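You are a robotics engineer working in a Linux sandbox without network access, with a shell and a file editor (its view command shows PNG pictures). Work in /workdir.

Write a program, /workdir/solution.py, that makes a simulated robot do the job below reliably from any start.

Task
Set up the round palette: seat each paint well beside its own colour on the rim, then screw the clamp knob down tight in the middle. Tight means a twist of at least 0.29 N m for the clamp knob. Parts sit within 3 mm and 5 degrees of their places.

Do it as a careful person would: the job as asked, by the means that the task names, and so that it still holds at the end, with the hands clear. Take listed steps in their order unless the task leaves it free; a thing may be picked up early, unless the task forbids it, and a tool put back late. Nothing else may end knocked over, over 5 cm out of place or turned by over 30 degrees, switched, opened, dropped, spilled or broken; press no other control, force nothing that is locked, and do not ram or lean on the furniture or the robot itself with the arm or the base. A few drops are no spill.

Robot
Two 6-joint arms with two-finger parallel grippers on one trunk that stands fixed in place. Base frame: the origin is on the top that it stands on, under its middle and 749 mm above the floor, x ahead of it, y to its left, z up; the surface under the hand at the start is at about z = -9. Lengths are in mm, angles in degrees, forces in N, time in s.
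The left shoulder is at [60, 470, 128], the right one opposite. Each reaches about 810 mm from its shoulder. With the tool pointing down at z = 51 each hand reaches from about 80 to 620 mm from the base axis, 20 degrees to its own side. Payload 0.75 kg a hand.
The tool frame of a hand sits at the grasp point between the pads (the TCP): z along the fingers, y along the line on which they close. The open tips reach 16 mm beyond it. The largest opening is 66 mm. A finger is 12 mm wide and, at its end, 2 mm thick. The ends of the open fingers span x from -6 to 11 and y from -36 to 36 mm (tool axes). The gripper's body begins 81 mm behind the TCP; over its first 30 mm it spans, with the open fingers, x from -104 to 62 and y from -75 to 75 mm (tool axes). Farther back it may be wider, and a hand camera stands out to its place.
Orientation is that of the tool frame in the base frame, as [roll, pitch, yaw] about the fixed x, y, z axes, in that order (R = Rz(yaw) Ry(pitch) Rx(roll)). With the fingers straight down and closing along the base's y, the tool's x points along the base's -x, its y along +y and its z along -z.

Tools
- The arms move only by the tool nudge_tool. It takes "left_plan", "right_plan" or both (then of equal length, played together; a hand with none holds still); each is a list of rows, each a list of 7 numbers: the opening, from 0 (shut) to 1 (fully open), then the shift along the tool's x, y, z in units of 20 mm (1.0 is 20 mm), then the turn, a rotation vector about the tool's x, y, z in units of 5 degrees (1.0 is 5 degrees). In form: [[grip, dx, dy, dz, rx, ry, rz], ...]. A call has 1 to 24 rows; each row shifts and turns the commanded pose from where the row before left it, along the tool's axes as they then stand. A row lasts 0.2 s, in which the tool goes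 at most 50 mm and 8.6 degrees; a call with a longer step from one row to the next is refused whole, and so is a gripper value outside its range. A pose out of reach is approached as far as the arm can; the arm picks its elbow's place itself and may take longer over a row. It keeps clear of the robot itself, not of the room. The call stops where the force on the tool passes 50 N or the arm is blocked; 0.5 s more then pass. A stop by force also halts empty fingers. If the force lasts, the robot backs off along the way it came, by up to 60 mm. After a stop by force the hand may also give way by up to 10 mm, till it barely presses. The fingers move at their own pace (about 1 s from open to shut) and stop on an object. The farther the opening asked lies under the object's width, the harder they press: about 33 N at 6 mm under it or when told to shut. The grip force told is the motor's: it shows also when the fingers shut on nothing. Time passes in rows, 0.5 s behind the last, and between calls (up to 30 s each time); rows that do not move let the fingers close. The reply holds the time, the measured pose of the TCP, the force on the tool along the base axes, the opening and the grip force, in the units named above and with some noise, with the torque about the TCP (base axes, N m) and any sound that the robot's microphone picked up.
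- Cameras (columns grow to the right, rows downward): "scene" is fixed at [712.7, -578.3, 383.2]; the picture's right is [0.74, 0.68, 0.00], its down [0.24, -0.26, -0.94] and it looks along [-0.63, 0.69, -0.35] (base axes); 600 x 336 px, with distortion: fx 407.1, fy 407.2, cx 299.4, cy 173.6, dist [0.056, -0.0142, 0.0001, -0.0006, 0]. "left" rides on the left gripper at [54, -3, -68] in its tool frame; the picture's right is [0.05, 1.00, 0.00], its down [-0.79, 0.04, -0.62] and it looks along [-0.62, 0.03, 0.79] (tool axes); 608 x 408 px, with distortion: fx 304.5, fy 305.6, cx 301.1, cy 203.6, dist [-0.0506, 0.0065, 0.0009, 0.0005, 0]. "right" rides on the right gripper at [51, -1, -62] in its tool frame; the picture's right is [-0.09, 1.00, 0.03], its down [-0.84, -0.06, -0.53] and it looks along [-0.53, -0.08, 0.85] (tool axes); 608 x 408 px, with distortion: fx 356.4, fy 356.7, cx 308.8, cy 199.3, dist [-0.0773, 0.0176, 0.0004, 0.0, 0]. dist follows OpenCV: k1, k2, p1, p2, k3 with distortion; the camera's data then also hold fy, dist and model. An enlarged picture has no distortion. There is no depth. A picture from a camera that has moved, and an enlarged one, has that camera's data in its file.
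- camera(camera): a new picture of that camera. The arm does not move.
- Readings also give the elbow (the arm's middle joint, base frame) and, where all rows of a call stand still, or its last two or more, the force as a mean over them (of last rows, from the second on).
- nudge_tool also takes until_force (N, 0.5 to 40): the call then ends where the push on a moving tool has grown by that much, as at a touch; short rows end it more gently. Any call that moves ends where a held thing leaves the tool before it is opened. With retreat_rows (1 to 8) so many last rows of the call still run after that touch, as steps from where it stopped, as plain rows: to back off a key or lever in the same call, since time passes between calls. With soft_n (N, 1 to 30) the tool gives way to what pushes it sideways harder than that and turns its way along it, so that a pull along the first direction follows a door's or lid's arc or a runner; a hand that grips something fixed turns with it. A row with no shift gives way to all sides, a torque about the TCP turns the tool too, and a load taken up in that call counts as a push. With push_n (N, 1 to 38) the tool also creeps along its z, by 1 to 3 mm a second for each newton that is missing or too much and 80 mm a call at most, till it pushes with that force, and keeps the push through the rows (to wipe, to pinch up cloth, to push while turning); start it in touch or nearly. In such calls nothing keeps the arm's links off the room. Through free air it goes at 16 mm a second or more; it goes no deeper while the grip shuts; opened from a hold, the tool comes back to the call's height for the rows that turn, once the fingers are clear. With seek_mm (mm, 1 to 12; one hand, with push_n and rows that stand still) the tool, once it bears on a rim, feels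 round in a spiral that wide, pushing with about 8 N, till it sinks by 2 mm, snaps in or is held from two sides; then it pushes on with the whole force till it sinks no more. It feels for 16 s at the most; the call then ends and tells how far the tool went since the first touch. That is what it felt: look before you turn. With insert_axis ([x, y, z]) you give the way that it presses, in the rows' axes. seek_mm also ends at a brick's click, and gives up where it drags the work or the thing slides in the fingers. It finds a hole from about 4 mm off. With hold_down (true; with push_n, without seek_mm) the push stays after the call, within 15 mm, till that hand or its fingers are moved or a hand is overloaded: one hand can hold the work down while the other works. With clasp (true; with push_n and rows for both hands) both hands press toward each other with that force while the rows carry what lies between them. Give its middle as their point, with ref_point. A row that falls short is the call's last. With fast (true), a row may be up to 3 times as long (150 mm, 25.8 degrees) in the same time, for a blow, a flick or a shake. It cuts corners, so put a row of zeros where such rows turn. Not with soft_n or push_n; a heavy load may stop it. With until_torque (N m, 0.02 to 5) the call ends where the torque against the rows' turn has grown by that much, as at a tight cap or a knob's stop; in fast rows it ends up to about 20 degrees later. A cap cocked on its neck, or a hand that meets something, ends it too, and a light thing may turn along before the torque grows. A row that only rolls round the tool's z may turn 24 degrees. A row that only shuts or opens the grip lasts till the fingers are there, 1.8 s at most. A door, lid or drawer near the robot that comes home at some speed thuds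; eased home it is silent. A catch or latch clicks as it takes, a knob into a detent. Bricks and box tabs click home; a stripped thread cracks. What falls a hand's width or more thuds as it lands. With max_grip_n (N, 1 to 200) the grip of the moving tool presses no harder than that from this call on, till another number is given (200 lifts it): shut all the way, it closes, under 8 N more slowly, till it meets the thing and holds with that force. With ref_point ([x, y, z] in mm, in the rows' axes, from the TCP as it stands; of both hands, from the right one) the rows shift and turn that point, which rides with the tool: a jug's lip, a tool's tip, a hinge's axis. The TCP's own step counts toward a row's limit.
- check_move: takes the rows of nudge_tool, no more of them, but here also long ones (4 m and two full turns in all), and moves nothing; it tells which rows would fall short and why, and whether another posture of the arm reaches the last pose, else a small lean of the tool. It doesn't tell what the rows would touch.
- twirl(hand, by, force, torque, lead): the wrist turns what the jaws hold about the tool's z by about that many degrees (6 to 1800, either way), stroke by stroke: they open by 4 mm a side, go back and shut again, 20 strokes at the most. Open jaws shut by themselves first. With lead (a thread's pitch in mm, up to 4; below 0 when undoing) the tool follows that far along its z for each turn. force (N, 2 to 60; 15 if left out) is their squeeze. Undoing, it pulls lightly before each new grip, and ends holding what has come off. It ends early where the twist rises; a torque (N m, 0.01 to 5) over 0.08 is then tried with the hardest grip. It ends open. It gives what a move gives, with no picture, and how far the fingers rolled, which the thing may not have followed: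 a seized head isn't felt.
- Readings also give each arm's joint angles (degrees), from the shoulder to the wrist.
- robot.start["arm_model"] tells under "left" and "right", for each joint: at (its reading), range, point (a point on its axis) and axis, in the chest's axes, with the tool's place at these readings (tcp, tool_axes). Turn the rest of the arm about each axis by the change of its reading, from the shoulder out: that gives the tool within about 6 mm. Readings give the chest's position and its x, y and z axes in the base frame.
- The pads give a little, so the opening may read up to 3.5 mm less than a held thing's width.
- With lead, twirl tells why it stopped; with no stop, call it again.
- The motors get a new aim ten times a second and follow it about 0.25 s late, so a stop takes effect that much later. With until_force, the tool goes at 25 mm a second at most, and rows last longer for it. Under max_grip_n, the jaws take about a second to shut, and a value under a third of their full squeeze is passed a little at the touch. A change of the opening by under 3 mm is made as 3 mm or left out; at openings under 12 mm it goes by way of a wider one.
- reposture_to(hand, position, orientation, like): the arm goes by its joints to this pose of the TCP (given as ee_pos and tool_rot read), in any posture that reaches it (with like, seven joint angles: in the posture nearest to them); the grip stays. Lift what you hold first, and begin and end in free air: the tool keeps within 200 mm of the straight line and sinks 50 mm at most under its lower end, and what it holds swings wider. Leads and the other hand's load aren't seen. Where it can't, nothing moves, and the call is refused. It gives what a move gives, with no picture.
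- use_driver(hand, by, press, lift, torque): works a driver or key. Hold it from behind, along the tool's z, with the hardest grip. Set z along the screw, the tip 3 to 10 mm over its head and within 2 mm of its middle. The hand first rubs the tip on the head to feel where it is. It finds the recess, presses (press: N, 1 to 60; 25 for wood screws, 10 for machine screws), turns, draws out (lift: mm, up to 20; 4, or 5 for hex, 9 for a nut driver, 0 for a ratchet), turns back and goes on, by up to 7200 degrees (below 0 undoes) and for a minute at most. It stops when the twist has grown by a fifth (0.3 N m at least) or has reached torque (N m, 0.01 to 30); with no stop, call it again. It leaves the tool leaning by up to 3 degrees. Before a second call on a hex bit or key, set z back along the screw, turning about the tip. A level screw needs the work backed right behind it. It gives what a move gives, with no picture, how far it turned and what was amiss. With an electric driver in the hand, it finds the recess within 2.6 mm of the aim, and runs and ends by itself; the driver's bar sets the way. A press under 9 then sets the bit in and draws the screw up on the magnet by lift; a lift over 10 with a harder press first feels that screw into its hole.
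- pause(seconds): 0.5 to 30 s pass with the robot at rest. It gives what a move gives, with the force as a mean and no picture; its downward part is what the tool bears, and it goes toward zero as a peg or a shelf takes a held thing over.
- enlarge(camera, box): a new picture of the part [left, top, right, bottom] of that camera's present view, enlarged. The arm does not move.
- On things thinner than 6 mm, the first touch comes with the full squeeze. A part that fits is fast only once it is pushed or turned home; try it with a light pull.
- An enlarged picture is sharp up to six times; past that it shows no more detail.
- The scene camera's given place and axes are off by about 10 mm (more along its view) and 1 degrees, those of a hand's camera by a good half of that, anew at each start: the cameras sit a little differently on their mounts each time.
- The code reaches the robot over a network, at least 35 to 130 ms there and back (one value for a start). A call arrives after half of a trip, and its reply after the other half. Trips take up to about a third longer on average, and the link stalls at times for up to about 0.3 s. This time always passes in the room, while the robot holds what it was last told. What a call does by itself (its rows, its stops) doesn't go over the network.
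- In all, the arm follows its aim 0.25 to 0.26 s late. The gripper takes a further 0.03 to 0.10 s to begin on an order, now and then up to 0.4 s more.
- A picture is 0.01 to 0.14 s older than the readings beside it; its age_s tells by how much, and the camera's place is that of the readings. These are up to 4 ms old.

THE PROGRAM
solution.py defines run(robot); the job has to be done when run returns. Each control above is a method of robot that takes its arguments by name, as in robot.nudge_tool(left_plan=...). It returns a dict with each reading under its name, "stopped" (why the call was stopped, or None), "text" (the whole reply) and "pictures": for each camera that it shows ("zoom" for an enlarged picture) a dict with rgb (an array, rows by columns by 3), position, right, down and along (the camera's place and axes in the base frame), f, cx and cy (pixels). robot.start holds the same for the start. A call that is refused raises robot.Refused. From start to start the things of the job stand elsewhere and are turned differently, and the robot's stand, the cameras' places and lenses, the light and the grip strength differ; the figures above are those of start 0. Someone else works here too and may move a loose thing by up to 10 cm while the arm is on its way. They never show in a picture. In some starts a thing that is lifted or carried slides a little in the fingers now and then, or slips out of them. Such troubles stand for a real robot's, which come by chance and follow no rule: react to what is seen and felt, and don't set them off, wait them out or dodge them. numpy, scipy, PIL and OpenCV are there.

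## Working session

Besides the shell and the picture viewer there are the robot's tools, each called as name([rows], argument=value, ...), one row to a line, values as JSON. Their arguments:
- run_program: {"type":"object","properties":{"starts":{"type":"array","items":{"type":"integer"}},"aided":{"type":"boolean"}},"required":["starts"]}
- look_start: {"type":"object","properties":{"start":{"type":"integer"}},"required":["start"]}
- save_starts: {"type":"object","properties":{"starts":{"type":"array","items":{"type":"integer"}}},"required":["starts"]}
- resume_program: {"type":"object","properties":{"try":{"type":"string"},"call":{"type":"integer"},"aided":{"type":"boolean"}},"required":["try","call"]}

Start 0 reads:
time_s: 0.0
left_ee_pos: [266.7, 233.7, 326.6]
left_tool_rot: [179.1, -0.8, 179.8]
left_ft_force: [0.4, -0.9, 1.1]
left_wrist_torque: [0.01, 0.01, 0.0]
left_finger_gap: 65.9
left_grasp_force: 0.1
left_joint angles: [48.8, -5.0, 0.0, 76.7, 0.0, 109.5, 48.7]
left_elbow: [81.7, 445.1, 431.9]
right_ee_pos: [349.8, -28.6, 203.6]
right_tool_rot: [-178.8, -0.9, -179.4]
right_ft_force: [0.0, -0.8, 0.4]
right_wrist_torque: [0.0, -0.02, 0.01]
right_finger_gap: 65.9
right_grasp_force: 0.1
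right_joint angles: [56.7, 43.8, 0.0, 26.7, 0.1, 110.9, 56.1]
right_elbow: [198.1, -260.9, 302.9]
chest position: [0.1, -0.1, 128.1]
chest axes: [[1.0, -0.0005, 0.0], [0.0005, 1.0, 0.0], [0.0, 0.0, 1.0]]
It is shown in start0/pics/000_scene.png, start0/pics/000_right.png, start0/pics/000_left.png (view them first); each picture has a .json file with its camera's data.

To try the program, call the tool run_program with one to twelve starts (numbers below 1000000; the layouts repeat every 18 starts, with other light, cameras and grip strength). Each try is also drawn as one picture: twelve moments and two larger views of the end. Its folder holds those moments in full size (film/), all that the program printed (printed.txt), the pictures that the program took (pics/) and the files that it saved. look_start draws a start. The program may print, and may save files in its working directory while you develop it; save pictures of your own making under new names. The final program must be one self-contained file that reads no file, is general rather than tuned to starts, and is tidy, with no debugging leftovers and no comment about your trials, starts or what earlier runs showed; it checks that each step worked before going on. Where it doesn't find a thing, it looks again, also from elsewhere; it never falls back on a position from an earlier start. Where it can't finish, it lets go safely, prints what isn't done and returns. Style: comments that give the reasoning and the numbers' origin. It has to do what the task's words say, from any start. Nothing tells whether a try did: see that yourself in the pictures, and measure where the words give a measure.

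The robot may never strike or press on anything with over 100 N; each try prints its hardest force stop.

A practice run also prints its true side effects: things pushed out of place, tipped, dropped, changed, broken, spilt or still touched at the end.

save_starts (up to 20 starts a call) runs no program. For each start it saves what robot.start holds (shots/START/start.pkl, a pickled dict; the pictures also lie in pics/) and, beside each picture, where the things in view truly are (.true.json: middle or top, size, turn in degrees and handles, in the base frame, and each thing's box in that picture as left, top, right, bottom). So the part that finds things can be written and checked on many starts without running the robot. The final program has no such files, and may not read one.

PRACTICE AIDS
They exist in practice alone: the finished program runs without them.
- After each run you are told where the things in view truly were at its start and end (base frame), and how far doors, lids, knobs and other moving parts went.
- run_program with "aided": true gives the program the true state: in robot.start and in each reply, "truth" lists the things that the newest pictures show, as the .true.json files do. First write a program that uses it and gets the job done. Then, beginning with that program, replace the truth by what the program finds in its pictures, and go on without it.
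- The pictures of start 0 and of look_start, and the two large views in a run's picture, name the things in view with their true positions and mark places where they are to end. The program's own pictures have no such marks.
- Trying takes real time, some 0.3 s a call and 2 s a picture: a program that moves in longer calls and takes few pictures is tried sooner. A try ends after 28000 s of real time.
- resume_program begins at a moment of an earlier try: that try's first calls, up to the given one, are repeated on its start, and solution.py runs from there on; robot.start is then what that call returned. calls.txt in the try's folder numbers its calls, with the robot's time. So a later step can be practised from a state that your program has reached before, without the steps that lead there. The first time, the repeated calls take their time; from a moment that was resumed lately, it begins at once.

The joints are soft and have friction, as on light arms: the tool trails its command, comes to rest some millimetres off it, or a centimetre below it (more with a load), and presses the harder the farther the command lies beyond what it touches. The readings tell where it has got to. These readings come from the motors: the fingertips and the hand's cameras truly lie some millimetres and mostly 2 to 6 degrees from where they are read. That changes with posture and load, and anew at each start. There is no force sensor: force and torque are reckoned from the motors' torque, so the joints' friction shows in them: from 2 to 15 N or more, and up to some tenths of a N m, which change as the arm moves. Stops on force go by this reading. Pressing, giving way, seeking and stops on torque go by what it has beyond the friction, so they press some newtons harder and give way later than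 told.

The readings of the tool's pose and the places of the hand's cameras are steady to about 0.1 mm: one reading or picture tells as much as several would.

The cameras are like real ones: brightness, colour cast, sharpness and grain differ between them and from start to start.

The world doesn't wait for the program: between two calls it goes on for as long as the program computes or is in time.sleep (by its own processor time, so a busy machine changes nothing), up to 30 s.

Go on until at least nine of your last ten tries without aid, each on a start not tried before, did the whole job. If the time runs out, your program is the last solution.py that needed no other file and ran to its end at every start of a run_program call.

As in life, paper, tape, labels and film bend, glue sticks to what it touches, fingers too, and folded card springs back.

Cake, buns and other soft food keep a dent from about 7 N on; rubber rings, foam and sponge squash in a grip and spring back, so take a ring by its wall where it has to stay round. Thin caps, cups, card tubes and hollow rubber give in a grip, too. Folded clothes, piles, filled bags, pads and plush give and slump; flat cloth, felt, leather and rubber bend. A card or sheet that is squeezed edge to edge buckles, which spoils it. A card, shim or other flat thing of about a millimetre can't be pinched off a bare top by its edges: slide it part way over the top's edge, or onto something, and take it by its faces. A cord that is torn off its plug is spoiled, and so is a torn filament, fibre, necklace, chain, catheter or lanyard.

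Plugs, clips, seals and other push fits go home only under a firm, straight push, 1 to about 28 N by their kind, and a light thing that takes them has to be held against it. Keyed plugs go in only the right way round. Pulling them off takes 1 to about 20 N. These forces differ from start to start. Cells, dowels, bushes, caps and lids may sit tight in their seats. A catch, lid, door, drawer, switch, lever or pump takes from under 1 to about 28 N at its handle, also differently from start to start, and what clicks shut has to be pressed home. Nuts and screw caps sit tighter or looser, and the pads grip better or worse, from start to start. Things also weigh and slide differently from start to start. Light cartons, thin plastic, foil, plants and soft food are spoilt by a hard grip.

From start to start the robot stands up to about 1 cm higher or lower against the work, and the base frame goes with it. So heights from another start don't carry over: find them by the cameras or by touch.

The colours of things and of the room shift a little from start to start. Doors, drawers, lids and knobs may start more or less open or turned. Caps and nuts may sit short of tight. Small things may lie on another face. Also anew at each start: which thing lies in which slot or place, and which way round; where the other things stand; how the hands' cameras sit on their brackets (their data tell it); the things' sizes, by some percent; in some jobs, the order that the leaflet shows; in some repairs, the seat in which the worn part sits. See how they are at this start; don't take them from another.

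```bash
cd /workdir; ls -laR . | head -50; for f in start0/pics/*.json; do echo $f; cat $f; echo; done; nproc; free -g
```

```text
.:
total 16
drwxr-xr-x  4 agent agent 4096 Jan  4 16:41 .
drwxr-xr-x 22 root  root  4096 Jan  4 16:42 ..
drwxr-xr-x  2 agent agent 4096 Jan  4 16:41 pics
drwxr-xr-x  3 agent agent 4096 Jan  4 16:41 start0

./pics:
total 8
drwxr-xr-x 2 agent agent 4096 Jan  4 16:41 .
drwxr-xr-x 4 agent agent 4096 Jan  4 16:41 ..

./start0:
total 12
drwxr-xr-x 3 agent agent 4096 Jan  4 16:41 .
drwxr-xr-x 4 agent agent 4096 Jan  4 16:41 ..
drwxr-xr-x 2 agent agent 4096 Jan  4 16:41 pics

./start0/pics:
total 984
drwxr-xr-x 2 agent agent   4096 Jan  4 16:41 .
drwxr-xr-x 3 agent agent   4096 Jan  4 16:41 ..
-rw-r--r-- 1 agent agent    269 Jan  1  1970 000_left.json
-rw-r--r-- 1 agent agent 369146 Jan  1  1970 000_left.png
-rw-r--r-- 1 agent agent    271 Jan  1  1970 000_right.json
-rw-r--r-- 1 agent agent 333192 Jan  1  1970 000_right.png
-rw-r--r-- 1 agent agent    270 Jan  1  1970 000_scene.json
-rw-r--r-- 1 agent agent 277521 Jan  1  1970 000_scene.png
start0/pics/000_left.json
{"position": [212.9, 230.2, 395.3], "right": [-0.0436, 0.999, 0.0166], "down": [0.7928, 0.0245, 0.609], "along": [0.608, 0.0397, -0.793], "f": 304.5, "cx": 301.1, "cy": 203.6, "fy": 305.6, "dist": [-0.0506, 0.0065, 0.0009, 0.0005, 0], "model": "radial", "age_s": 0.134}
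start0/pics/000_right.json
{"position": [299.5, -28.9, 266.4], "right": [0.0811, 0.9952, -0.0546], "down": [0.8522, -0.0408, 0.5216], "along": [0.5169, -0.0889, -0.8514], "f": 356.4, "cx": 308.8, "cy": 199.3, "fy": 356.7, "dist": [-0.0773, 0.0176, 0.0004, 0.0, 0], "model": "radial", "age_s": 0.13}
start0/pics/000_scene.json
{"position": [712.7, -578.3, 383.2], "right": [0.736, 0.677, 0.0], "down": [0.2386, -0.2594, -0.9358], "along": [-0.6335, 0.6888, -0.3524], "f": 407.1, "cx": 299.4, "cy": 173.6, "fy": 407.2, "dist": [0.056, -0.0142, 0.0001, -0.0006, 0], "model": "radial", "age_s": 0.12}
2
               total        used        free      shared  buff/cache   available
Mem:               3           0           3           0           0           3
Swap:              0           0           0
```

View /workdir/start0/pics/000_scene.png

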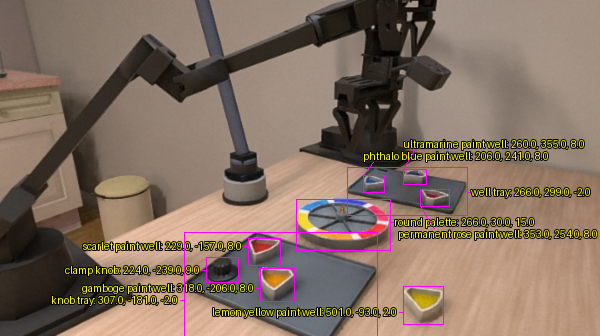

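View /workdir/start0/pics/000_right.png

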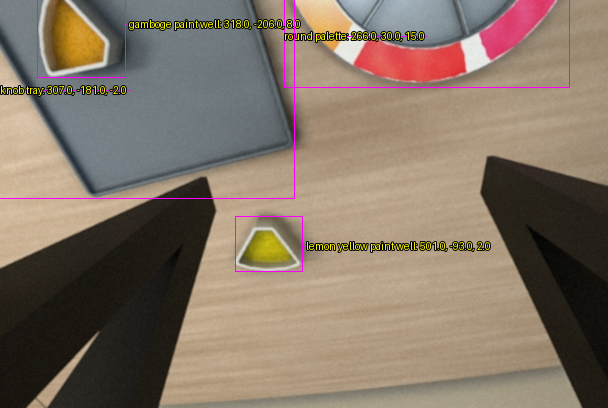

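View /workdir/start0/pics/000_left.png

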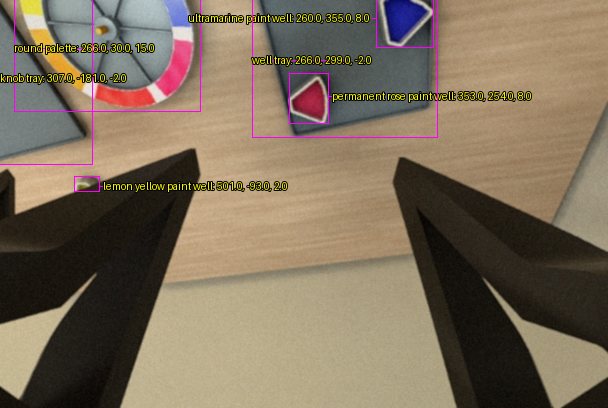

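save_starts(starts=[0,1,2,3,4,5,6,7,8,9,10,11,12,13,14,15,16,17])

```text
shots/0: start.pkl, pics/000_scene.true.json, pics/000_right.true.json, pics/000_left.true.json
shots/1: start.pkl, pics/000_scene.true.json, pics/000_right.true.json, pics/000_left.true.json
shots/2: start.pkl, pics/000_scene.true.json, pics/000_right.true.json, pics/000_left.true.json
shots/3: start.pkl, pics/000_scene.true.json, pics/000_right.true.json, pics/000_left.true.json
shots/4: start.pkl, pics/000_scene.true.json, pics/000_right.true.json, pics/000_left.true.json
shots/5: start.pkl, pics/000_scene.true.json, pics/000_right.true.json, pics/000_left.true.json
shots/6: start.pkl, pics/000_scene.true.json, pics/000_right.true.json, pics/000_left.true.json
shots/7: start.pkl, pics/000_scene.true.json, pics/000_right.true.json, pics/000_left.true.json
shots/8: start.pkl, pics/000_scene.true.json, pics/000_right.true.json, pics/000_left.true.json
shots/9: start.pkl, pics/000_scene.true.json, pics/000_right.true.json, pics/000_left.true.json
shots/10: start.pkl, pics/000_scene.true.json, pics/000_right.true.json, pics/000_left.true.json
shots/11: start.pkl, pics/000_scene.true.json, pics/000_right.true.json, pics/000_left.true.json
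shots/12: start.pkl, pics/000_scene.true.json, pics/000_right.true.json, pics/000_left.true.json
shots/13: start.pkl, pics/000_scene.true.json, pics/000_right.true.json, pics/000_left.true.json
shots/14: start.pkl, pics/000_scene.true.json, pics/000_right.true.json, pics/000_left.true.json
shots/15: start.pkl, pics/000_scene.true.json, pics/000_right.true.json, pics/000_left.true.json
shots/16: start.pkl, pics/000_scene.true.json, pics/000_right.true.json, pics/000_left.true.json
shots/17: start.pkl, pics/000_scene.true.json, pics/000_right.true.json, pics/000_left.true.json
```

look_start(start=1)

```text
time_s: 0.0
left_ee_pos: [340.0, 92.6, 211.9]
left_tool_rot: [178.9, -0.9, 179.5]
left_ft_force: [0.5, 0.2, -0.9]
left_wrist_torque: [-0.03, -0.01, 0.02]
left_finger_gap: 66.0
left_grasp_force: 0.0
left_joint angles: [53.4, 24.0, 0.0, 59.6, 0.1, 97.9, 52.9]
left_elbow: [164.9, 327.9, 378.0]
right_ee_pos: [367.9, -196.2, 213.0]
right_tool_rot: [-179.3, -0.9, -179.7]
right_ft_force: [0.1, -0.3, 0.8]
right_wrist_torque: [-0.01, 0.04, -0.01]
right_finger_gap: 66.0
right_grasp_force: 0.0
right_joint angles: [41.6, 11.1, 0.0, 78.5, 0.1, 91.6, 41.3]
right_elbow: [146.9, -393.0, 410.9]
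chest position: [-0.0, 0.0, 128.1]
chest axes: [[1.0, -0.0003, 0.0], [0.0003, 1.0, 0.0], [0.0, 0.0, 1.0]]
pictures: runs/002_start1/pics/000_scene.png, runs/002_start1/pics/000_right.png, runs/002_start1/pics/000_left.png
```

```bash
cd /workdir; ls shots/0 shots/0/pics; cat shots/0/pics/000_scene.true.json; echo; python3 -c "
import pickle,pprint
d=pickle.load(open('shots/0/start.pkl','rb'))
for k,v in d.items():
    if k=='pictures':
        for c,p in v.items(): print(c,{a:(b if a!='rgb' else b.shape) for a,b in p.items()})
    else: print(k,':',v)
"; python3 -c "import cv2,scipy,numpy,sys;print(cv2.__version__,scipy.__version__,numpy.__version__,sys.version)"; pip list 2>/dev/null
```

```text
shots/0:
pics
start.pkl

shots/0/pics:
000_left.json
000_left.png
000_left.true.json
000_right.json
000_right.png
000_right.true.json
000_scene.json
000_scene.png
000_scene.true.json
{"time_s": 0.0, "things": [{"name": "round palette", "centre": [266.0, 30.0, 15.0], "size": [187.0, 187.0, 47.0], "yaw": -66.0, "tilt": 0, "foot_top_z": [-9.0, 39.0], "box": [296, 199, 390, 250]}, {"name": "scarlet paint well", "centre": [229.0, -157.0, 8.0], "size": [64.0, 49.0, 22.0], "yaw": -90.0, "tilt": 0, "foot_top_z": [-3.0, 19.0], "box": [248, 238, 280, 265]}, {"name": "gamboge paint well", "centre": [318.0, -206.0, 8.0], "size": [64.0, 49.0, 22.0], "yaw": 156.0, "tilt": 0, "foot_top_z": [-3.0, 19.0], "box": [260, 268, 294, 301]}, {"name": "lemon yellow paint well", "centre": [501.0, -93.0, 2.0], "size": [64.0, 49.0, 22.0], "yaw": -92.0, "tilt": 0, "foot_top_z": [-9.0, 13.0], "box": [403, 286, 443, 324]}, {"name": "phthalo blue paint well", "centre": [206.0, 241.0, 8.0], "size": [64.0, 49.0, 22.0], "yaw": 118.0, "tilt": 0, "foot_top_z": [-3.0, 19.0], "box": [363, 175, 384, 192]}, {"name":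 "ultramarine paint well", "centre": [260.0, 355.0, 8.0], "size": [64.0, 49.0, 22.0], "yaw": 80.0, "tilt": 0, "foot_top_z": [-3.0, 19.0], "box": [403, 169, 426, 184]}, {"name": "permanent rose paint well", "centre": [353.0, 254.0, 8.0], "size": [64.0, 49.0, 22.0], "yaw": 9.0, "tilt": 0, "foot_top_z": [-3.0, 19.0], "box": [420, 189, 449, 206]}, {"name": "clamp knob", "centre": [224.0, -239.0, 9.0], "size": [51.0, 51.0, 23.0], "yaw": 128.0, "tilt": 0, "foot_top_z": [-3.0, 20.0], "box": [206, 257, 238, 282]}, {"name": "knob tray", "centre": [307.0, -181.0, -2.0], "size": [192.0, 249.0, 12.0], "yaw": -78.0, "tilt": 0, "foot_top_z": [-9.0, 4.0], "box": [184, 232, 377, 346]}, {"name": "well tray", "centre": [266.0, 299.0, -2.0], "size": [192.0, 249.0, 12.0], "yaw": -77.0, "tilt": 0, "foot_top_z": [-9.0, 4.0], "box": [347, 167, 467, 215]}]}
stopped : None
text : time_s: 0.0
left_ee_pos: [266.7, 233.7, 326.6]
left_tool_rot: [179.1, -0.8, 179.8]
left_ft_force: [0.4, -0.9, 1.1]
left_wrist_torque: [0.01, 0.01, 0.0]
left_finger_gap: 65.9
left_grasp_force: 0.1
left_joint angles: [48.8, -5.0, 0.0, 76.7, 0.0, 109.5, 48.7]
left_elbow: [81.7, 445.1, 431.9]
right_ee_pos: [349.8, -28.6, 203.6]
right_tool_rot: [-178.8, -0.9, -179.4]
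right_ft_force: [0.0, -0.8, 0.4]
right_wrist_torque: [0.0, -0.02, 0.01]
right_finger_gap: 65.9
right_grasp_force: 0.1
right_joint angles: [56.7, 43.8, 0.0, 26.7, 0.1, 110.9, 56.1]
right_elbow: [198.1, -260.9, 302.9]
chest position: [0.1, -0.1, 128.1]
chest axes: [[1.0, -0.0005, 0.0], [0.0005, 1.0, 0.0], [0.0, 0.0, 1.0]]
time_s : 0.0
left_ee_pos : [266.7, 233.7, 326.6]
left_tool_rot : [179.1, -0.8, 179.8]
left_ft_force : [0.4, -0.9, 1.1]
left_wrist_torque : [0.01, 0.01, 0.0]
left_finger_gap : 65.9
left_grasp_force : 0.1
left_joint angles : [48.8, -5.0, 0.0, 76.7, 0.0, 109.5, 48.7]
left_elbow : [81.7, 445.1, 431.9]
right_ee_pos : [349.8, -28.6, 203.6]
right_tool_rot : [-178.8, -0.9, -179.4]
right_ft_force : [0.0, -0.8, 0.4]
right_wrist_torque : [0.0, -0.02, 0.01]
right_finger_gap : 65.9
right_grasp_force : 0.1
right_joint angles : [56.7, 43.8, 0.0, 26.7, 0.1, 110.9, 56.1]
right_elbow : [198.1, -260.9, 302.9]
chest position : [0.1, -0.1, 128.1]
chest axes : [[1.0, -0.0005, 0.0], [0.0005, 1.0, 0.0], [0.0, 0.0, 1.0]]
scene {'position': array([ 712.7, -578.3,  383.2]), 'right': array([0.736, 0.677, 0.   ]), 'down': array([ 0.2386, -0.2594, -0.9358]), 'along': array([-0.6335,  0.6888, -0.3524]), 'f': 407.1, 'cx': 299.4, 'cy': 173.6, 'fy': 407.2, 'dist': array([ 0.056 , -0.0142,  0.0001, -0.0006,  0.    ]), 'model': 'radial', 'age_s': 0.12, 'rgb': (336, 600, 3)}
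right {'position': array([299.5, -28.9, 266.4]), 'right': array([ 0.0811,  0.9952, -0.0546]), 'down': array([ 0.8522, -0.0408,  0.5216]), 'along': array([ 0.5169, -0.0889, -0.8514]), 'f': 356.4, 'cx': 308.8, 'cy': 199.3, 'fy': 356.7, 'dist': array([-0.0773,  0.0176,  0.0004,  0.    ,  0.    ]), 'model': 'radial', 'age_s': 0.13, 'rgb': (408, 608, 3)}
left {'position': array([212.9, 230.2, 395.3]), 'right': array([-0.0436,  0.999 ,  0.0166]), 'down': array([0.7928, 0.0245, 0.609 ]), 'along': array([ 0.608 ,  0.0397, -0.793 ]), 'f': 304.5, 'cx': 301.1, 'cy': 203.6, 'fy': 305.6, 'dist': array([-0.0506,  0.0065,  0.0009,  0.0005,  0.    ]), 'model': 'radial', 'age_s': 0.134, 'rgb': (408, 608, 3)}
arm_model : {'left': {'at': [48.85, -5.02, 0.0, 76.72, 0.0, 109.52, 48.66], 'range': [[-175.0, 175.0], [-104.0, 70.0], [0.0, 0.0], [2.0, 178.0], [-175.0, 175.0], [-105.0, 126.0], [-175.0, 175.0]], 'point': [[60.0, 470.0, -48.0], [60.0, 470.0, 0.0], [60.0, 470.0, 0.0], [81.8, 445.1, 304.1], [206.7, 302.1, 366.9], [269.2, 230.7, 398.3], [267.7, 232.3, 293.6]], 'axis': [[0.0, 0.0, -1.0], [0.753, 0.6581, 0.0], [0.0, 0.0, 0.0], [0.753, 0.6581, 0.0], [-0.6248, 0.7149, -0.3141], [0.753, 0.6581, 0.0], [0.014, -0.016, 0.9998]], 'slides': [False, False, False, False, False, False, False], 'tcp': [266.5, 233.9, 198.6], 'tool_axes': [[-0.9999, 0.0024, 0.0133], [0.0026, 0.9999, 0.016], [-0.0132, 0.016, -0.9998]]}, 'right': {'at': [56.69, 43.8, 0.0, 26.73, 0.1, 110.94, 56.09], 'range': [[-175.0, 175.0], [-104.0, 70.0], [0.0, 0.0], [2.0, 178.0], [-175.0, 175.0], [-105.0, 126.0], [-175.0, 175.0]], 'point': [[60.0, -470.0, -48.0], [60.0, -470.0, 0.0], [60.0, -470.0, 0.0], [197.6, -260.6, 175.3], [301.2, -103.0, 242.0], [353.0, -24.2, 275.3], [351.4, -26.3, 170.6]], 'axis': [[0.0, 0.0, 1.0], [-0.8357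, 0.5492, 0.0], [0.0, 0.0, 0.0], [-0.8357, 0.5492, 0.0], [0.5178, 0.7879, 0.3333], [-0.836, 0.5487, 0.0017], [-0.0155, -0.0206, -0.9997]], 'slides': [False, False, False, False, False, False, False], 'tcp': [350.0, -28.3, 75.6], 'tool_axes': [[-0.9998, -0.0102, 0.0149], [-0.0105, 0.9997, -0.0205], [-0.0147, -0.0206, -0.9997]]}}
4.12.0 1.16.1 2.3.5 3.13.15 (main, Aug  5 2026, 12:25:43) [GCC 15.3.0]
```

View /workdir/runs/002_start1/pics/000_scene.png

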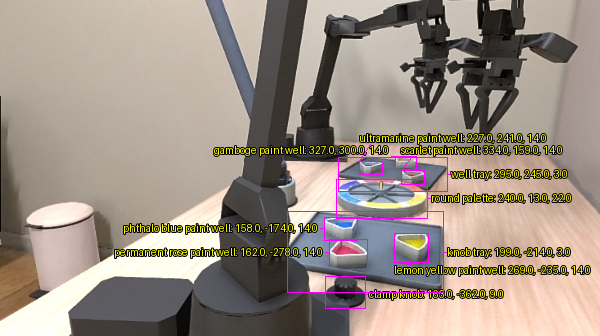

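View /workdir/runs/002_start1/pics/000_left.png

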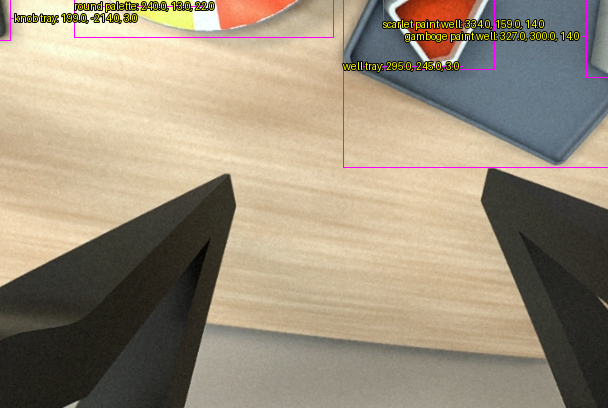

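```bash
cd /workdir; cat > tab.py <<'E'
import json,pickle,glob,numpy as np,cv2
ims=[]
for s in range(18):
    T={}
    for f in glob.glob(f'shots/{s}/pics/*.true.json'):
        for t in json.load(open(f))['things']: T[t['name']]=t
    d=pickle.load(open(f'shots/{s}/start.pkl','rb'))
    print('==',s,d['left_ee_pos'],d['right_ee_pos'],'scene',d['pictures']['scene']['position'],d['pictures']['scene']['f'],d['pictures']['left']['f'],d['pictures']['right']['f'],[p['rgb'].shape for p in d['pictures'].values()])
    print('   ',' | '.join(f"{n[:7]} {[int(x) for x in t['centre']]} {int(t['yaw'])}"+(f" sz{[int(x) for x in t['size']]}" if ('well' not in n or 'scarlet' in n) and 'tray' not in n else '')+(f" TILT{t['tilt']}" if t['tilt'] else '') for n,t in T.items()))
    ims.append(d['pictures']['scene']['rgb'])
for k in range(2):
    g=np.vstack([np.hstack(ims[k*9+3*i:k*9+3*i+3]) for i in range(3)])
    cv2.imwrite(f'pics/scenes{k}.png',g[...,::-1])
E
python3 tab.py
```

```text
== 0 [266.7, 233.7, 326.6] [349.8, -28.6, 203.6] scene [ 712.7 -578.3  383.2] 407.1 304.5 356.4 [(336, 600, 3), (408, 608, 3), (408, 608, 3)]
    round p [266, 30, 15] -66 sz[187, 187, 47] | scarlet [229, -157, 8] -90 sz[64, 49, 22] | gamboge [318, -206, 8] 156 | lemon y [501, -93, 2] -92 | phthalo [206, 241, 8] 118 | ultrama [260, 355, 8] 80 | permane [353, 254, 8] 9 | clamp k [224, -239, 9] 128 sz[51, 51, 23] | knob tr [307, -181, -2] -78 | well tr [266, 299, -2] -77
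== 1 [340.0, 92.6, 211.9] [367.9, -196.2, 213.0] scene [ 157.4 -862.7  321. ] 409.1 378.8 315.4 [(336, 600, 3), (408, 608, 3), (408, 608, 3)]
    round p [240, 13, 22] -31 sz[197, 197, 50] | scarlet [334, 159, 14] 102 sz[68, 52, 23] | gamboge [327, 300, 14] -47 | lemon y [269, -235, 14] -109 | phthalo [158, -174, 14] 19 | ultrama [227, 241, 14] -14 | permane [162, -278, 14] -50 | clamp k [163, -362, 9] 11 sz[54, 54, 24] | well tr [295, 245, 3] -114 | knob tr [199, -214, 3] -103
== 2 [326.8, 132.6, 204.5] [330.0, -120.4, 204.4] scene [-337.8  617.7  388.6] 456.9 290.8 284.5 [(336, 600, 3), (408, 608, 3), (408, 608, 3)]
    round p [274, 63, 14] -84 sz[177, 177, 45] | scarlet [257, 247, 7] 158 sz[61, 46, 21] | gamboge [204, -105, 7] -102 | lemon y [335, 350, 7] 23 | phthalo [457, 136, 1] 38 | ultrama [286, -231, 7] -3 | permane [323, -121, 7] -120 | clamp k [87, -287, 2] 21 sz[48, 48, 21] | knob tr [264, -175, -2] -95 | well tr [321, 303, -2] -100
== 3 [286.1, 209.8, 283.1] [341.1, -80.1, 210.7] scene [ 347.3 -776.8  375.5] 456.9 324.3 300.7 [(336, 600, 3), (408, 608, 3), (408, 608, 3)]
    round p [198, 23, 22] -80 sz[197, 197, 50] | scarlet [154, -166, 15] -76 sz[68, 52, 23] | gamboge [112, 245, 15] 98 | lemon y [424, -150, 9] -130 | phthalo [273, 209, 15] 28 | ultrama [169, 312, 15] 43 | permane [272, -248, 15] 21 | clamp k [198, -274, 16] -117 sz[54, 54, 24] | knob tr [254, -197, 4] -82 | well tr [173, 262, 4] -90
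== 4 [388.5, 308.3, 246.9] [342.9, -73.3, 209.7] scene [ 198.7 -834.4  384. ] 456.9 342.6 298.2 [(336, 600, 3), (408, 608, 3), (408, 608, 3)]
    round p [232, -61, 19] -106 sz[178, 178, 45] | scarlet [191, -231, 13] -156 sz[61, 47, 21] | gamboge [226, 135, 13] 101 | lemon y [317, -240, 13] -7 | phthalo [278, 225, 13] 153 | ultrama [257, -315, 13] -5 | permane [304, 132, 13] -43 | clamp k [181, -329, 14] 144 sz[49, 49, 22] | well tr [286, 178, 3] -89 | knob tr [258, -275, 3] -87
== 5 [439.0, 316.3, 205.7] [339.2, -89.5, 204.4] scene [ 523.8 -750.5  318.2] 423.3 299.1 319.2 [(336, 600, 3), (408, 608, 3), (408, 608, 3)]
    round p [257, -8, 15] -98 sz[188, 188, 47] | scarlet [216, 219, 8] -160 sz[65, 49, 22] | gamboge [307, 286, 8] -72 | lemon y [309, -288, 8] 120 | phthalo [464, 191, 2] 76 | ultrama [243, -184, 8] -111 | permane [364, -181, 8] 122 | clamp k [226, -289, 8] 169 sz[51, 51, 23] | knob tr [296, -238, -3] -94 | well tr [264, 240, -3] -88
== 6 [344.0, 75.3, 208.2] [326.1, -261.6, 283.8] scene [  451.7 -1173.9   384.5] 443.5 331.0 302.7 [(336, 600, 3), (408, 608, 3), (408, 608, 3)]
    round p [241, 9, 18] -74 sz[182, 182, 46] | scarlet [353, -172, 11] -100 sz[62, 48, 21] | gamboge [207, -183, 11] 147 | lemon y [307, 232, 11] -142 | phthalo [155, 197, 11] -58 | ultrama [224, 301, 11] 95 | permane [329, -263, 11] 124 | clamp k [251, -361, 6] -71 sz[50, 50, 22] | well tr [223, 246, 1] -80 | knob tr [274, -210, 1] -81
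== 7 [358.9, 212.8, 208.9] [341.5, -79.6, 207.4] scene [-204.9 -616.7  507.7] 420.2 357.3 303.1 [(336, 600, 3), (408, 608, 3), (408, 608, 3)]
    round p [174, 38, 18] -74 sz[200, 200, 50] | scarlet [153, -180, 11] 136 sz[69, 52, 23] | gamboge [116, 207, 11] 32 | lemon y [407, -157, 5] 169 | phthalo [426, 80, 5] 123 | ultrama [208, 332, 11] 113 | permane [222, -222, 11] 152 | clamp k [132, -246, 11] -89 sz[55, 55, 24] | knob tr [213, -196, 0] -87 | well tr [176, 270, 0] -86
== 8 [377.2, 177.9, 205.0] [311.7, -163.8, 225.1] scene [765.1 514.6 404. ] 447.5 300.0 304.3 [(336, 600, 3), (408, 608, 3), (408, 608, 3)]
    round p [226, -37, 14] 88 sz[182, 182, 46] | scarlet [287, -244, 7] 125 sz[62, 48, 21] | gamboge [185, -317, 7] 167 | lemon y [19, 172, 1] -64 | phthalo [256, 146, 7] -141 | ultrama [130, -211, 7] -109 | permane [174, 249, 7] 173 | clamp k [250, 323, 2] -125 sz[50, 50, 22] | well tr [204, -267, -3] 83 | knob tr [184, 188, -3] 93
== 9 [359.6, 212.2, 231.2] [341.9, -77.7, 205.7] scene [ 809.9 -267.   414.9] 463.0 270.1 324.0 [(336, 600, 3), (408, 608, 3), (408, 608, 3)]
    round p [176, 40, 17] 106 sz[187, 187, 47] | scarlet [90, 200, 10] 40 sz[64, 49, 22] | gamboge [304, -137, 10] -31 | lemon y [148, 322, 10] -2 | phthalo [16, -94, 4] -82 | ultrama [224, -240, 10] 140 | permane [196, 221, 10] -137 | clamp k [219, 340, 11] 32 sz[51, 51, 23] | well tr [240, -196, 0] 91 | knob tr [139, 265, 0] 99
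== 10 [315.6, 158.2, 236.7] [335.1, -105.3, 212.0] scene [-241.9 -633.5  441.6] 439.1 330.0 287.7 [(336, 600, 3), (408, 608, 3), (408, 608, 3)]
    round p [230, 70, 22] -5 sz[188, 188, 48] | scarlet [235, -130, 14] -93 sz[65, 49, 22] | gamboge [235, 270, 14] 76 | lemon y [141, -131, 14] 70 | phthalo [529, 51, 9] -54 | ultrama [316, 338, 14] 75 | permane [194, -245, 14] 164 | clamp k [102, -206, 15] -173 sz[52, 52, 23] | knob tr [190, -180, 4] -100 | well tr [293, 291, 4] -100
== 11 [328.9, 127.7, 239.1] [363.1, -204.4, 209.3] scene [ 318.  -738.8  410.3] 396.8 300.8 311.3 [(336, 600, 3), (408, 608, 3), (408, 608, 3)]
    round p [213, 54, 19] -85 sz[197, 197, 50] | scarlet [253, 308, 11] 167 sz[68, 52, 23] | gamboge [320, 235, 11] -95 | lemon y [294, -181, 11] -64 | phthalo [173, -152, 11] 59 | ultrama [218, 227, 11] -22 | permane [244, -249, 11] 59 | clamp k [161, -244, 12] -62 sz[54, 54, 24] | knob tr [235, -201, 0] -88 | well tr [261, 276, 0] -86
== 12 [347.2, 57.8, 211.1] [341.5, -241.4, 265.6] scene [  70.7 -756.7  392. ] 461.5 339.0 326.7 [(336, 600, 3), (408, 608, 3), (408, 608, 3)]
    round p [215, -6, 23] -70 sz[205, 205, 52] | scarlet [150, 205, 15] 24 sz[70, 54, 24] | gamboge [241, -210, 15] 26 | lemon y [467, -44, 9] 88 | phthalo [426, 165, 9] 175 | ultrama [234, 297, 15] -165 | permane [332, -260, 15] -65 | clamp k [269, -292, 16] -152 sz[56, 56, 25] | knob tr [306, -222, 4] -74 | well tr [190, 257, 4] -71
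== 13 [352.1, 224.9, 213.5] [278.4, -67.5, 268.6] scene [ 479.  -828.4  541.2] 388.3 336.8 315.6 [(336, 600, 3), (408, 608, 3), (408, 608, 3)]
    round p [287, 23, 22] -99 sz[193, 193, 49] | scarlet [264, 218, 15] -156 sz[66, 50, 22] | gamboge [279, 309, 15] 96 | lemon y [549, -120, 9] -129 | phthalo [364, -251, 15] -46 | ultrama [270, -209, 15] 21 | permane [367, 213, 15] 44 | clamp k [276, -396, 10] -82 sz[53, 53, 23] | well tr [311, 262, 5] -86 | knob tr [350, -200, 5] -84
== 14 [291.7, 201.8, 278.3] [281.2, -55.8, 248.6] scene [ 232.8 -851.9  334.3] 414.2 351.1 298.8 [(336, 600, 3), (408, 608, 3), (408, 608, 3)]
    round p [251, 27, 17] -83 sz[205, 205, 52] | scarlet [294, -247, 8] -99 sz[71, 54, 24] | gamboge [277, 336, 8] 15 | lemon y [197, 232, 8] 1 | phthalo [489, 75, 3] -103 | ultrama [402, -166, 8] -168 | permane [263, -166, 8] -180 | clamp k [244, -355, 3] -173 sz[56, 56, 25] | knob tr [322, -201, -3] -91 | well tr [264, 282, -3] -86
== 15 [364.0, 203.9, 214.9] [342.6, -76.6, 213.4] scene [-407.  -589.1  393.2] 440.8 339.0 349.0 [(336, 600, 3), (408, 608, 3), (408, 608, 3)]
    round p [178, -20, 25] -91 sz[202, 202, 51] | scarlet [282, 139, 17] -30 sz[69, 53, 23] | gamboge [127, -169, 17] 140 | lemon y [176, -313, 17] -80 | phthalo [381, 147, 11] -61 | ultrama [249, -212, 17] -22 | permane [180, 216, 17] -176 | clamp k [72, -288, 17] -167 sz[55, 55, 24] | well tr [251, 214, 6] -15 | knob tr [181, -244, 6] -99
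== 16 [296.1, 194.2, 255.5] [282.4, -49.5, 259.9] scene [-313.6 -597.1  482.4] 444.8 345.5 296.4 [(336, 600, 3), (408, 608, 3), (408, 608, 3)]
    round p [201, 58, 20] -97 sz[183, 183, 46] | scarlet [143, -107, 13] -75 sz[63, 48, 21] | gamboge [171, -224, 13] -138 | lemon y [348, -207, 7] -170 | phthalo [381, 186, 13] -178 | ultrama [290, 304, 13] 2 | permane [268, 214, 13] 156 | clamp k [124, -322, 8] 19 sz[50, 50, 22] | well tr [320, 245, 3] -103 | knob tr [203, -182, 3] -106
== 17 [332.4, 253.5, 214.3] [279.7, -66.0, 270.4] scene [ 266.7 -818.6  365.5] 452.4 348.9 310.5 [(336, 600, 3), (408, 608, 3), (408, 608, 3)]
    round p [274, 53, 22] -107 sz[181, 181, 46] | scarlet [319, 345, 16] 175 sz[62, 47, 21] | gamboge [275, 245, 16] 22 | lemon y [588, -69, 10] -112 | phthalo [437, 127, 10] 130 | ultrama [279, -149, 16] -133 | permane [365, -227, 16] 124 | clamp k [372, -334, 10] -82 sz[50, 50, 22] | well tr [336, 306, 6] -93 | knob tr [342, -177, 6] -88
```

View /workdir/pics/scenes0.png

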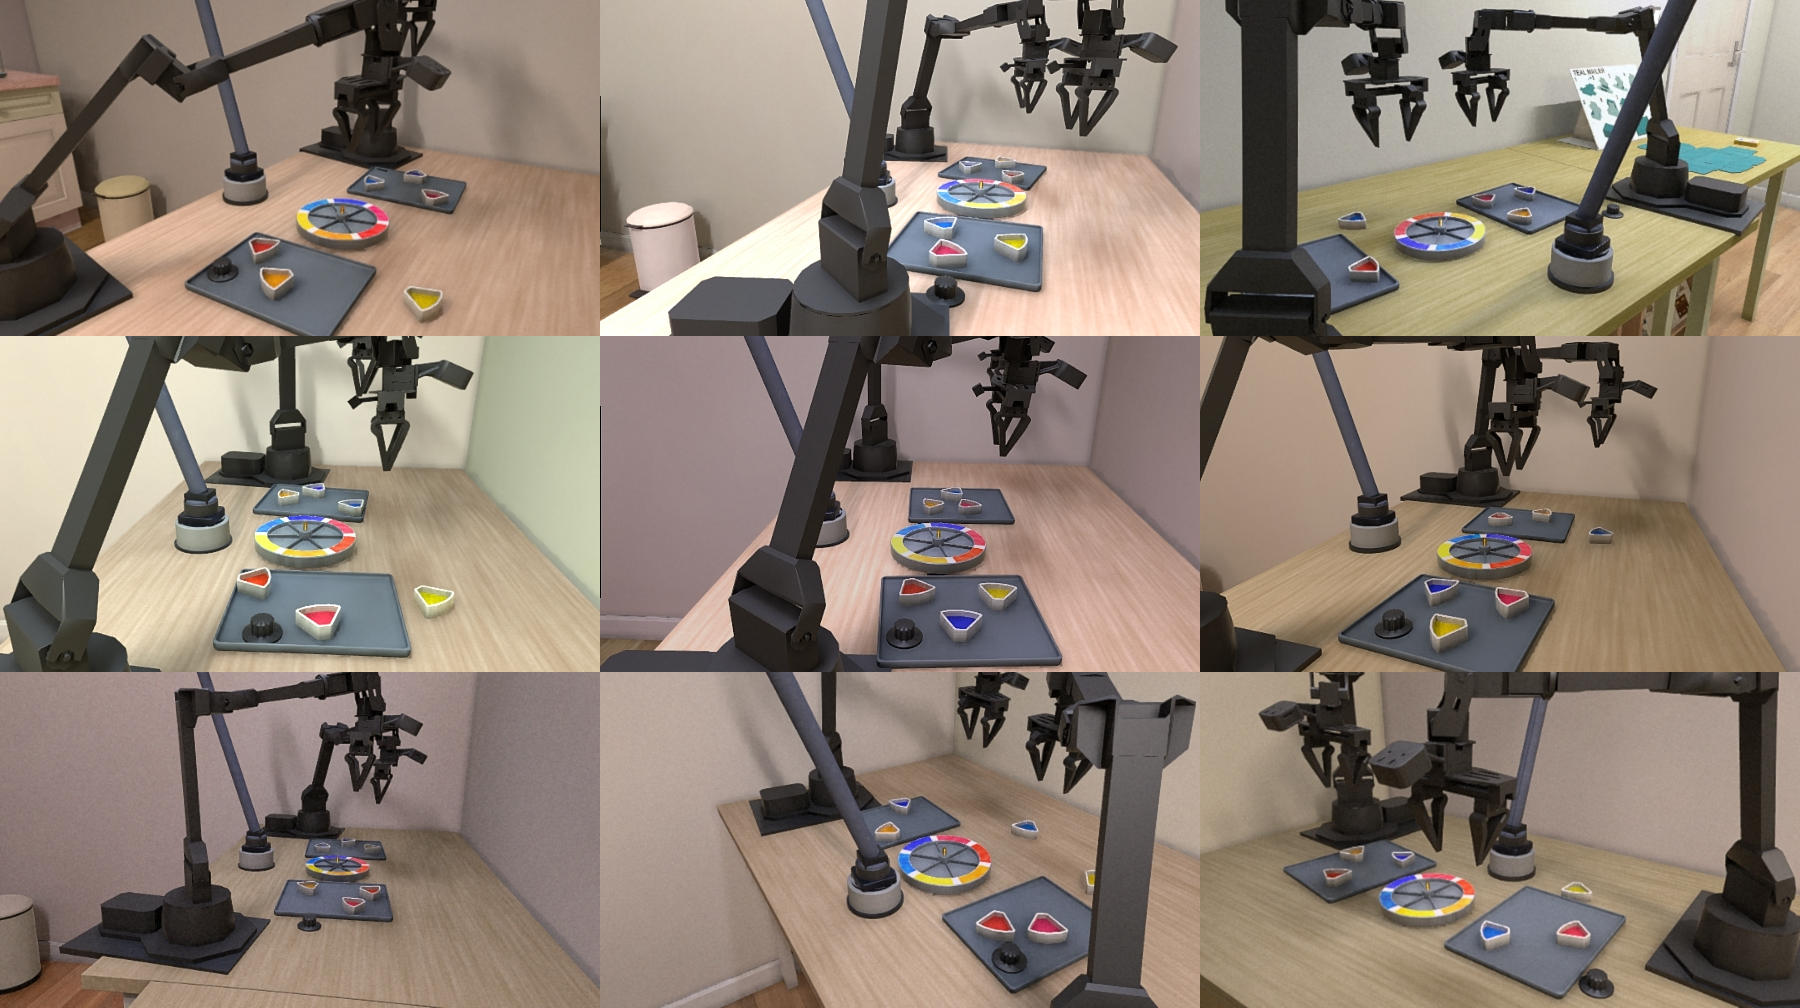

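View /workdir/pics/scenes1.png

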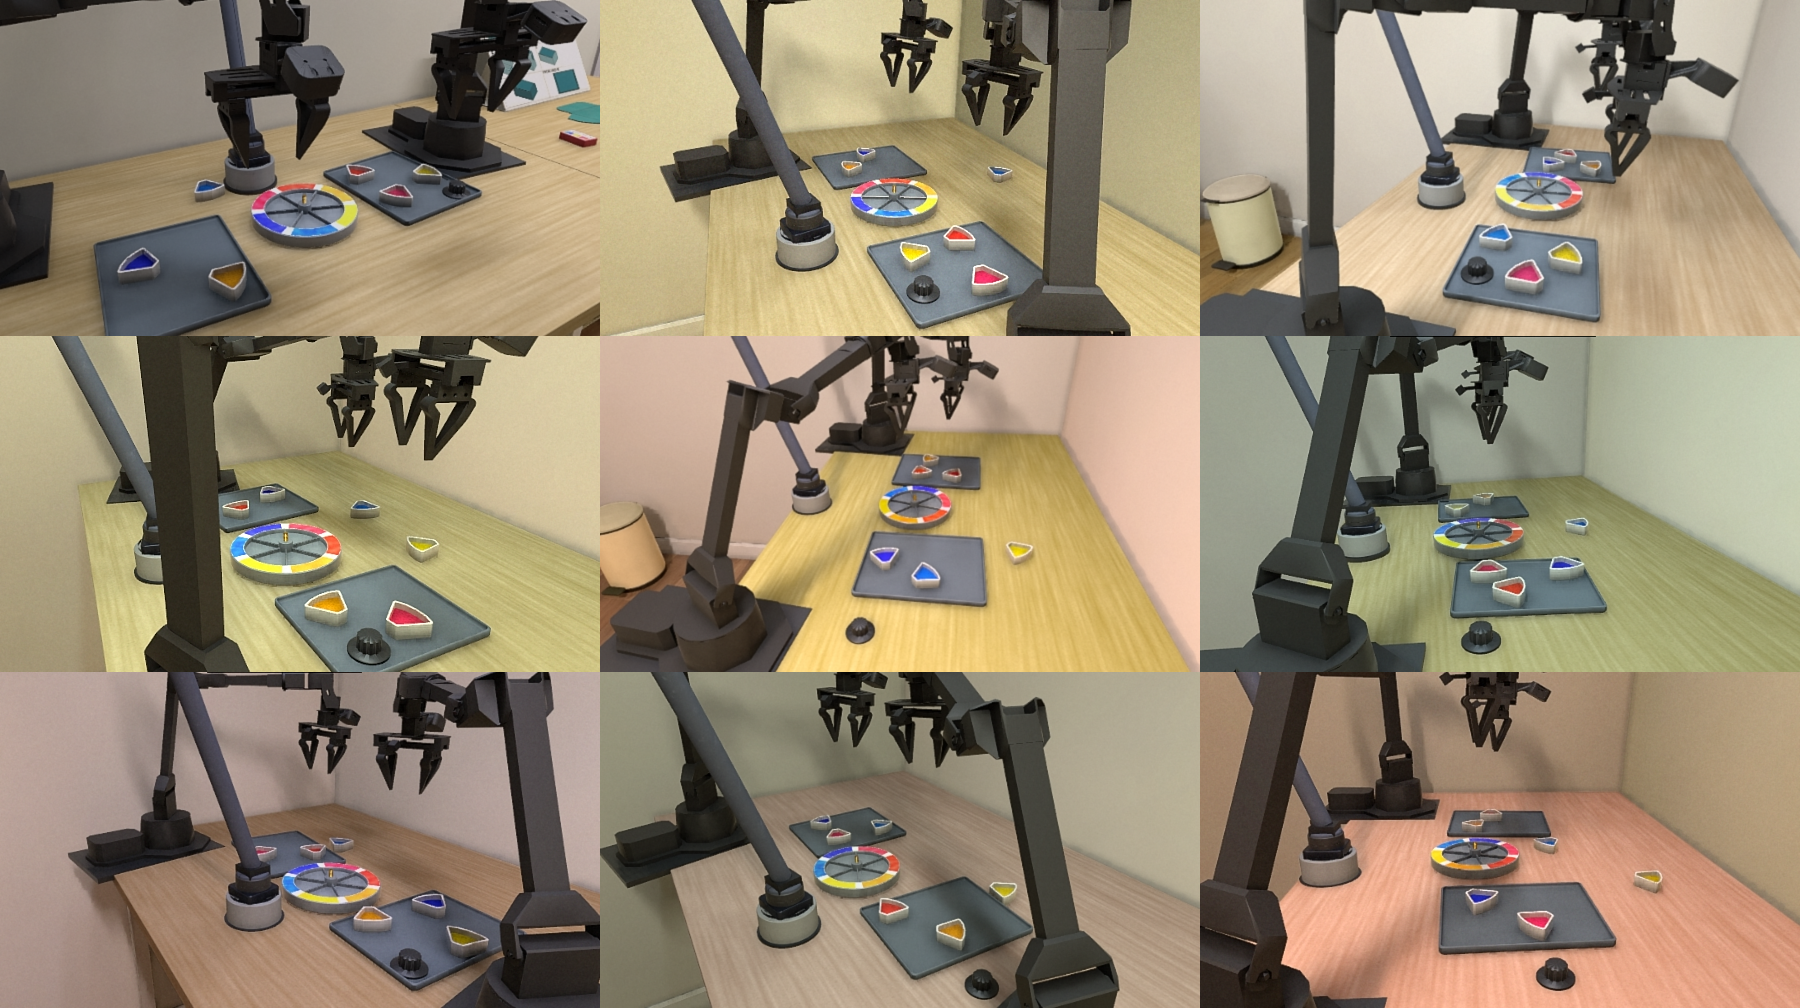

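```bash
cd /workdir; cat > solution.py <<'E'
import numpy as np, pickle, json
from scipy.spatial.transform import Rotation as Rot
def R_of(rpy): return Rot.from_euler('xyz',rpy,degrees=True).as_matrix()
def down(yaw,pitch=0):
    # yaw: heading of tool x ; pitch about tool y
    return Rot.from_euler('z',yaw,degrees=True).as_matrix()@np.diag([1,-1,-1.])@Rot.from_euler('y',pitch,degrees=True).as_matrix()
def run(robot):
    st=robot.start
    print(json.dumps(st.get('truth'))[:3000])
    last=[st]
    def move(h,p,R,g=1.0):
        r=last[0]
        p0=np.array(r[h+'_ee_pos']);R0=R_of(r[h+'_tool_rot'])
        rv=Rot.from_matrix(R0.T@R).as_rotvec(degrees=True)
        n=int(max(2,np.ceil(np.linalg.norm(p-p0)/40),np.ceil(np.linalg.norm(rv)/8)))
        rows=[];Rk=R0
        for i in range(n):
            d=Rk.T@((p-p0)/n)
            rows.append([g,*(d/20),*(rv/n/5)]);Rk=Rk@Rot.from_rotvec(rv/n,degrees=True).as_matrix()
        r=robot.nudge_tool(**{h+'_plan':[[float(x) for x in w] for w in rows]})
        last[0]=r
        print('cmd',h,p,Rot.from_matrix(R).as_euler('xyz',degrees=True).round(1),'got',r[h+'_ee_pos'],r[h+'_tool_rot'],r[h+'_ft_force'],r['stopped'],list(r['pictures']),r['time_s'])
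        return r
    T={t['name']:t for t in st['truth']} if isinstance(st['truth'],list) else {t['name']:t for t in st['truth']['things']}
    pal=np.array(T['round palette']['centre'])
    r=move('right',pal+[0,0,110],down(180))
    print(r['text']); print(r.keys())
    for i in range(3):
        r=robot.nudge_tool(right_plan=[[1,0,0,0,0,0,0]]);print(r['right_ee_pos'],r['right_tool_rot'],r['time_s'])
    last[0]=r
    r=robot.camera(camera='right');print(r['text'],r.keys())
    r=move('right',pal+[30,0,110],down(180,25))
    r=robot.camera(camera='right')
    r=robot.enlarge(camera='right',box=[200,100,400,300]);print(r['text'],{k:(v if k!='rgb' else v.shape) for k,v in r['pictures']['zoom'].items()})
    r=robot.enlarge(camera='right',box=[0,0,608,408]);print({k:(v if k!='rgb' else v.shape) for k,v in r['pictures']['zoom'].items()})
    k=np.array(T['clamp knob']['centre'])
    r=move('right',k+[0,0,50],down(180))
    r=robot.camera(camera='right')
    r=robot.enlarge(camera='scene',box=[290,190,400,260])
    k=np.array(T['gamboge paint well']['centre'])
    r=move('right',k+[0,0,50],down(180))
    r=robot.camera(camera='right')
    r=robot.enlarge(camera='scene',box=[195,230,300,300])
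    r=robot.enlarge(camera='scene',box=[180,80,380,300])
    r=move('right',k+[0,0,120],down(180),0)
    r=robot.pause(seconds=1)
    r=robot.camera(camera='right')
    r=robot.enlarge(camera='scene',box=[180,40,380,260])
E
```

```text
(no output)
```

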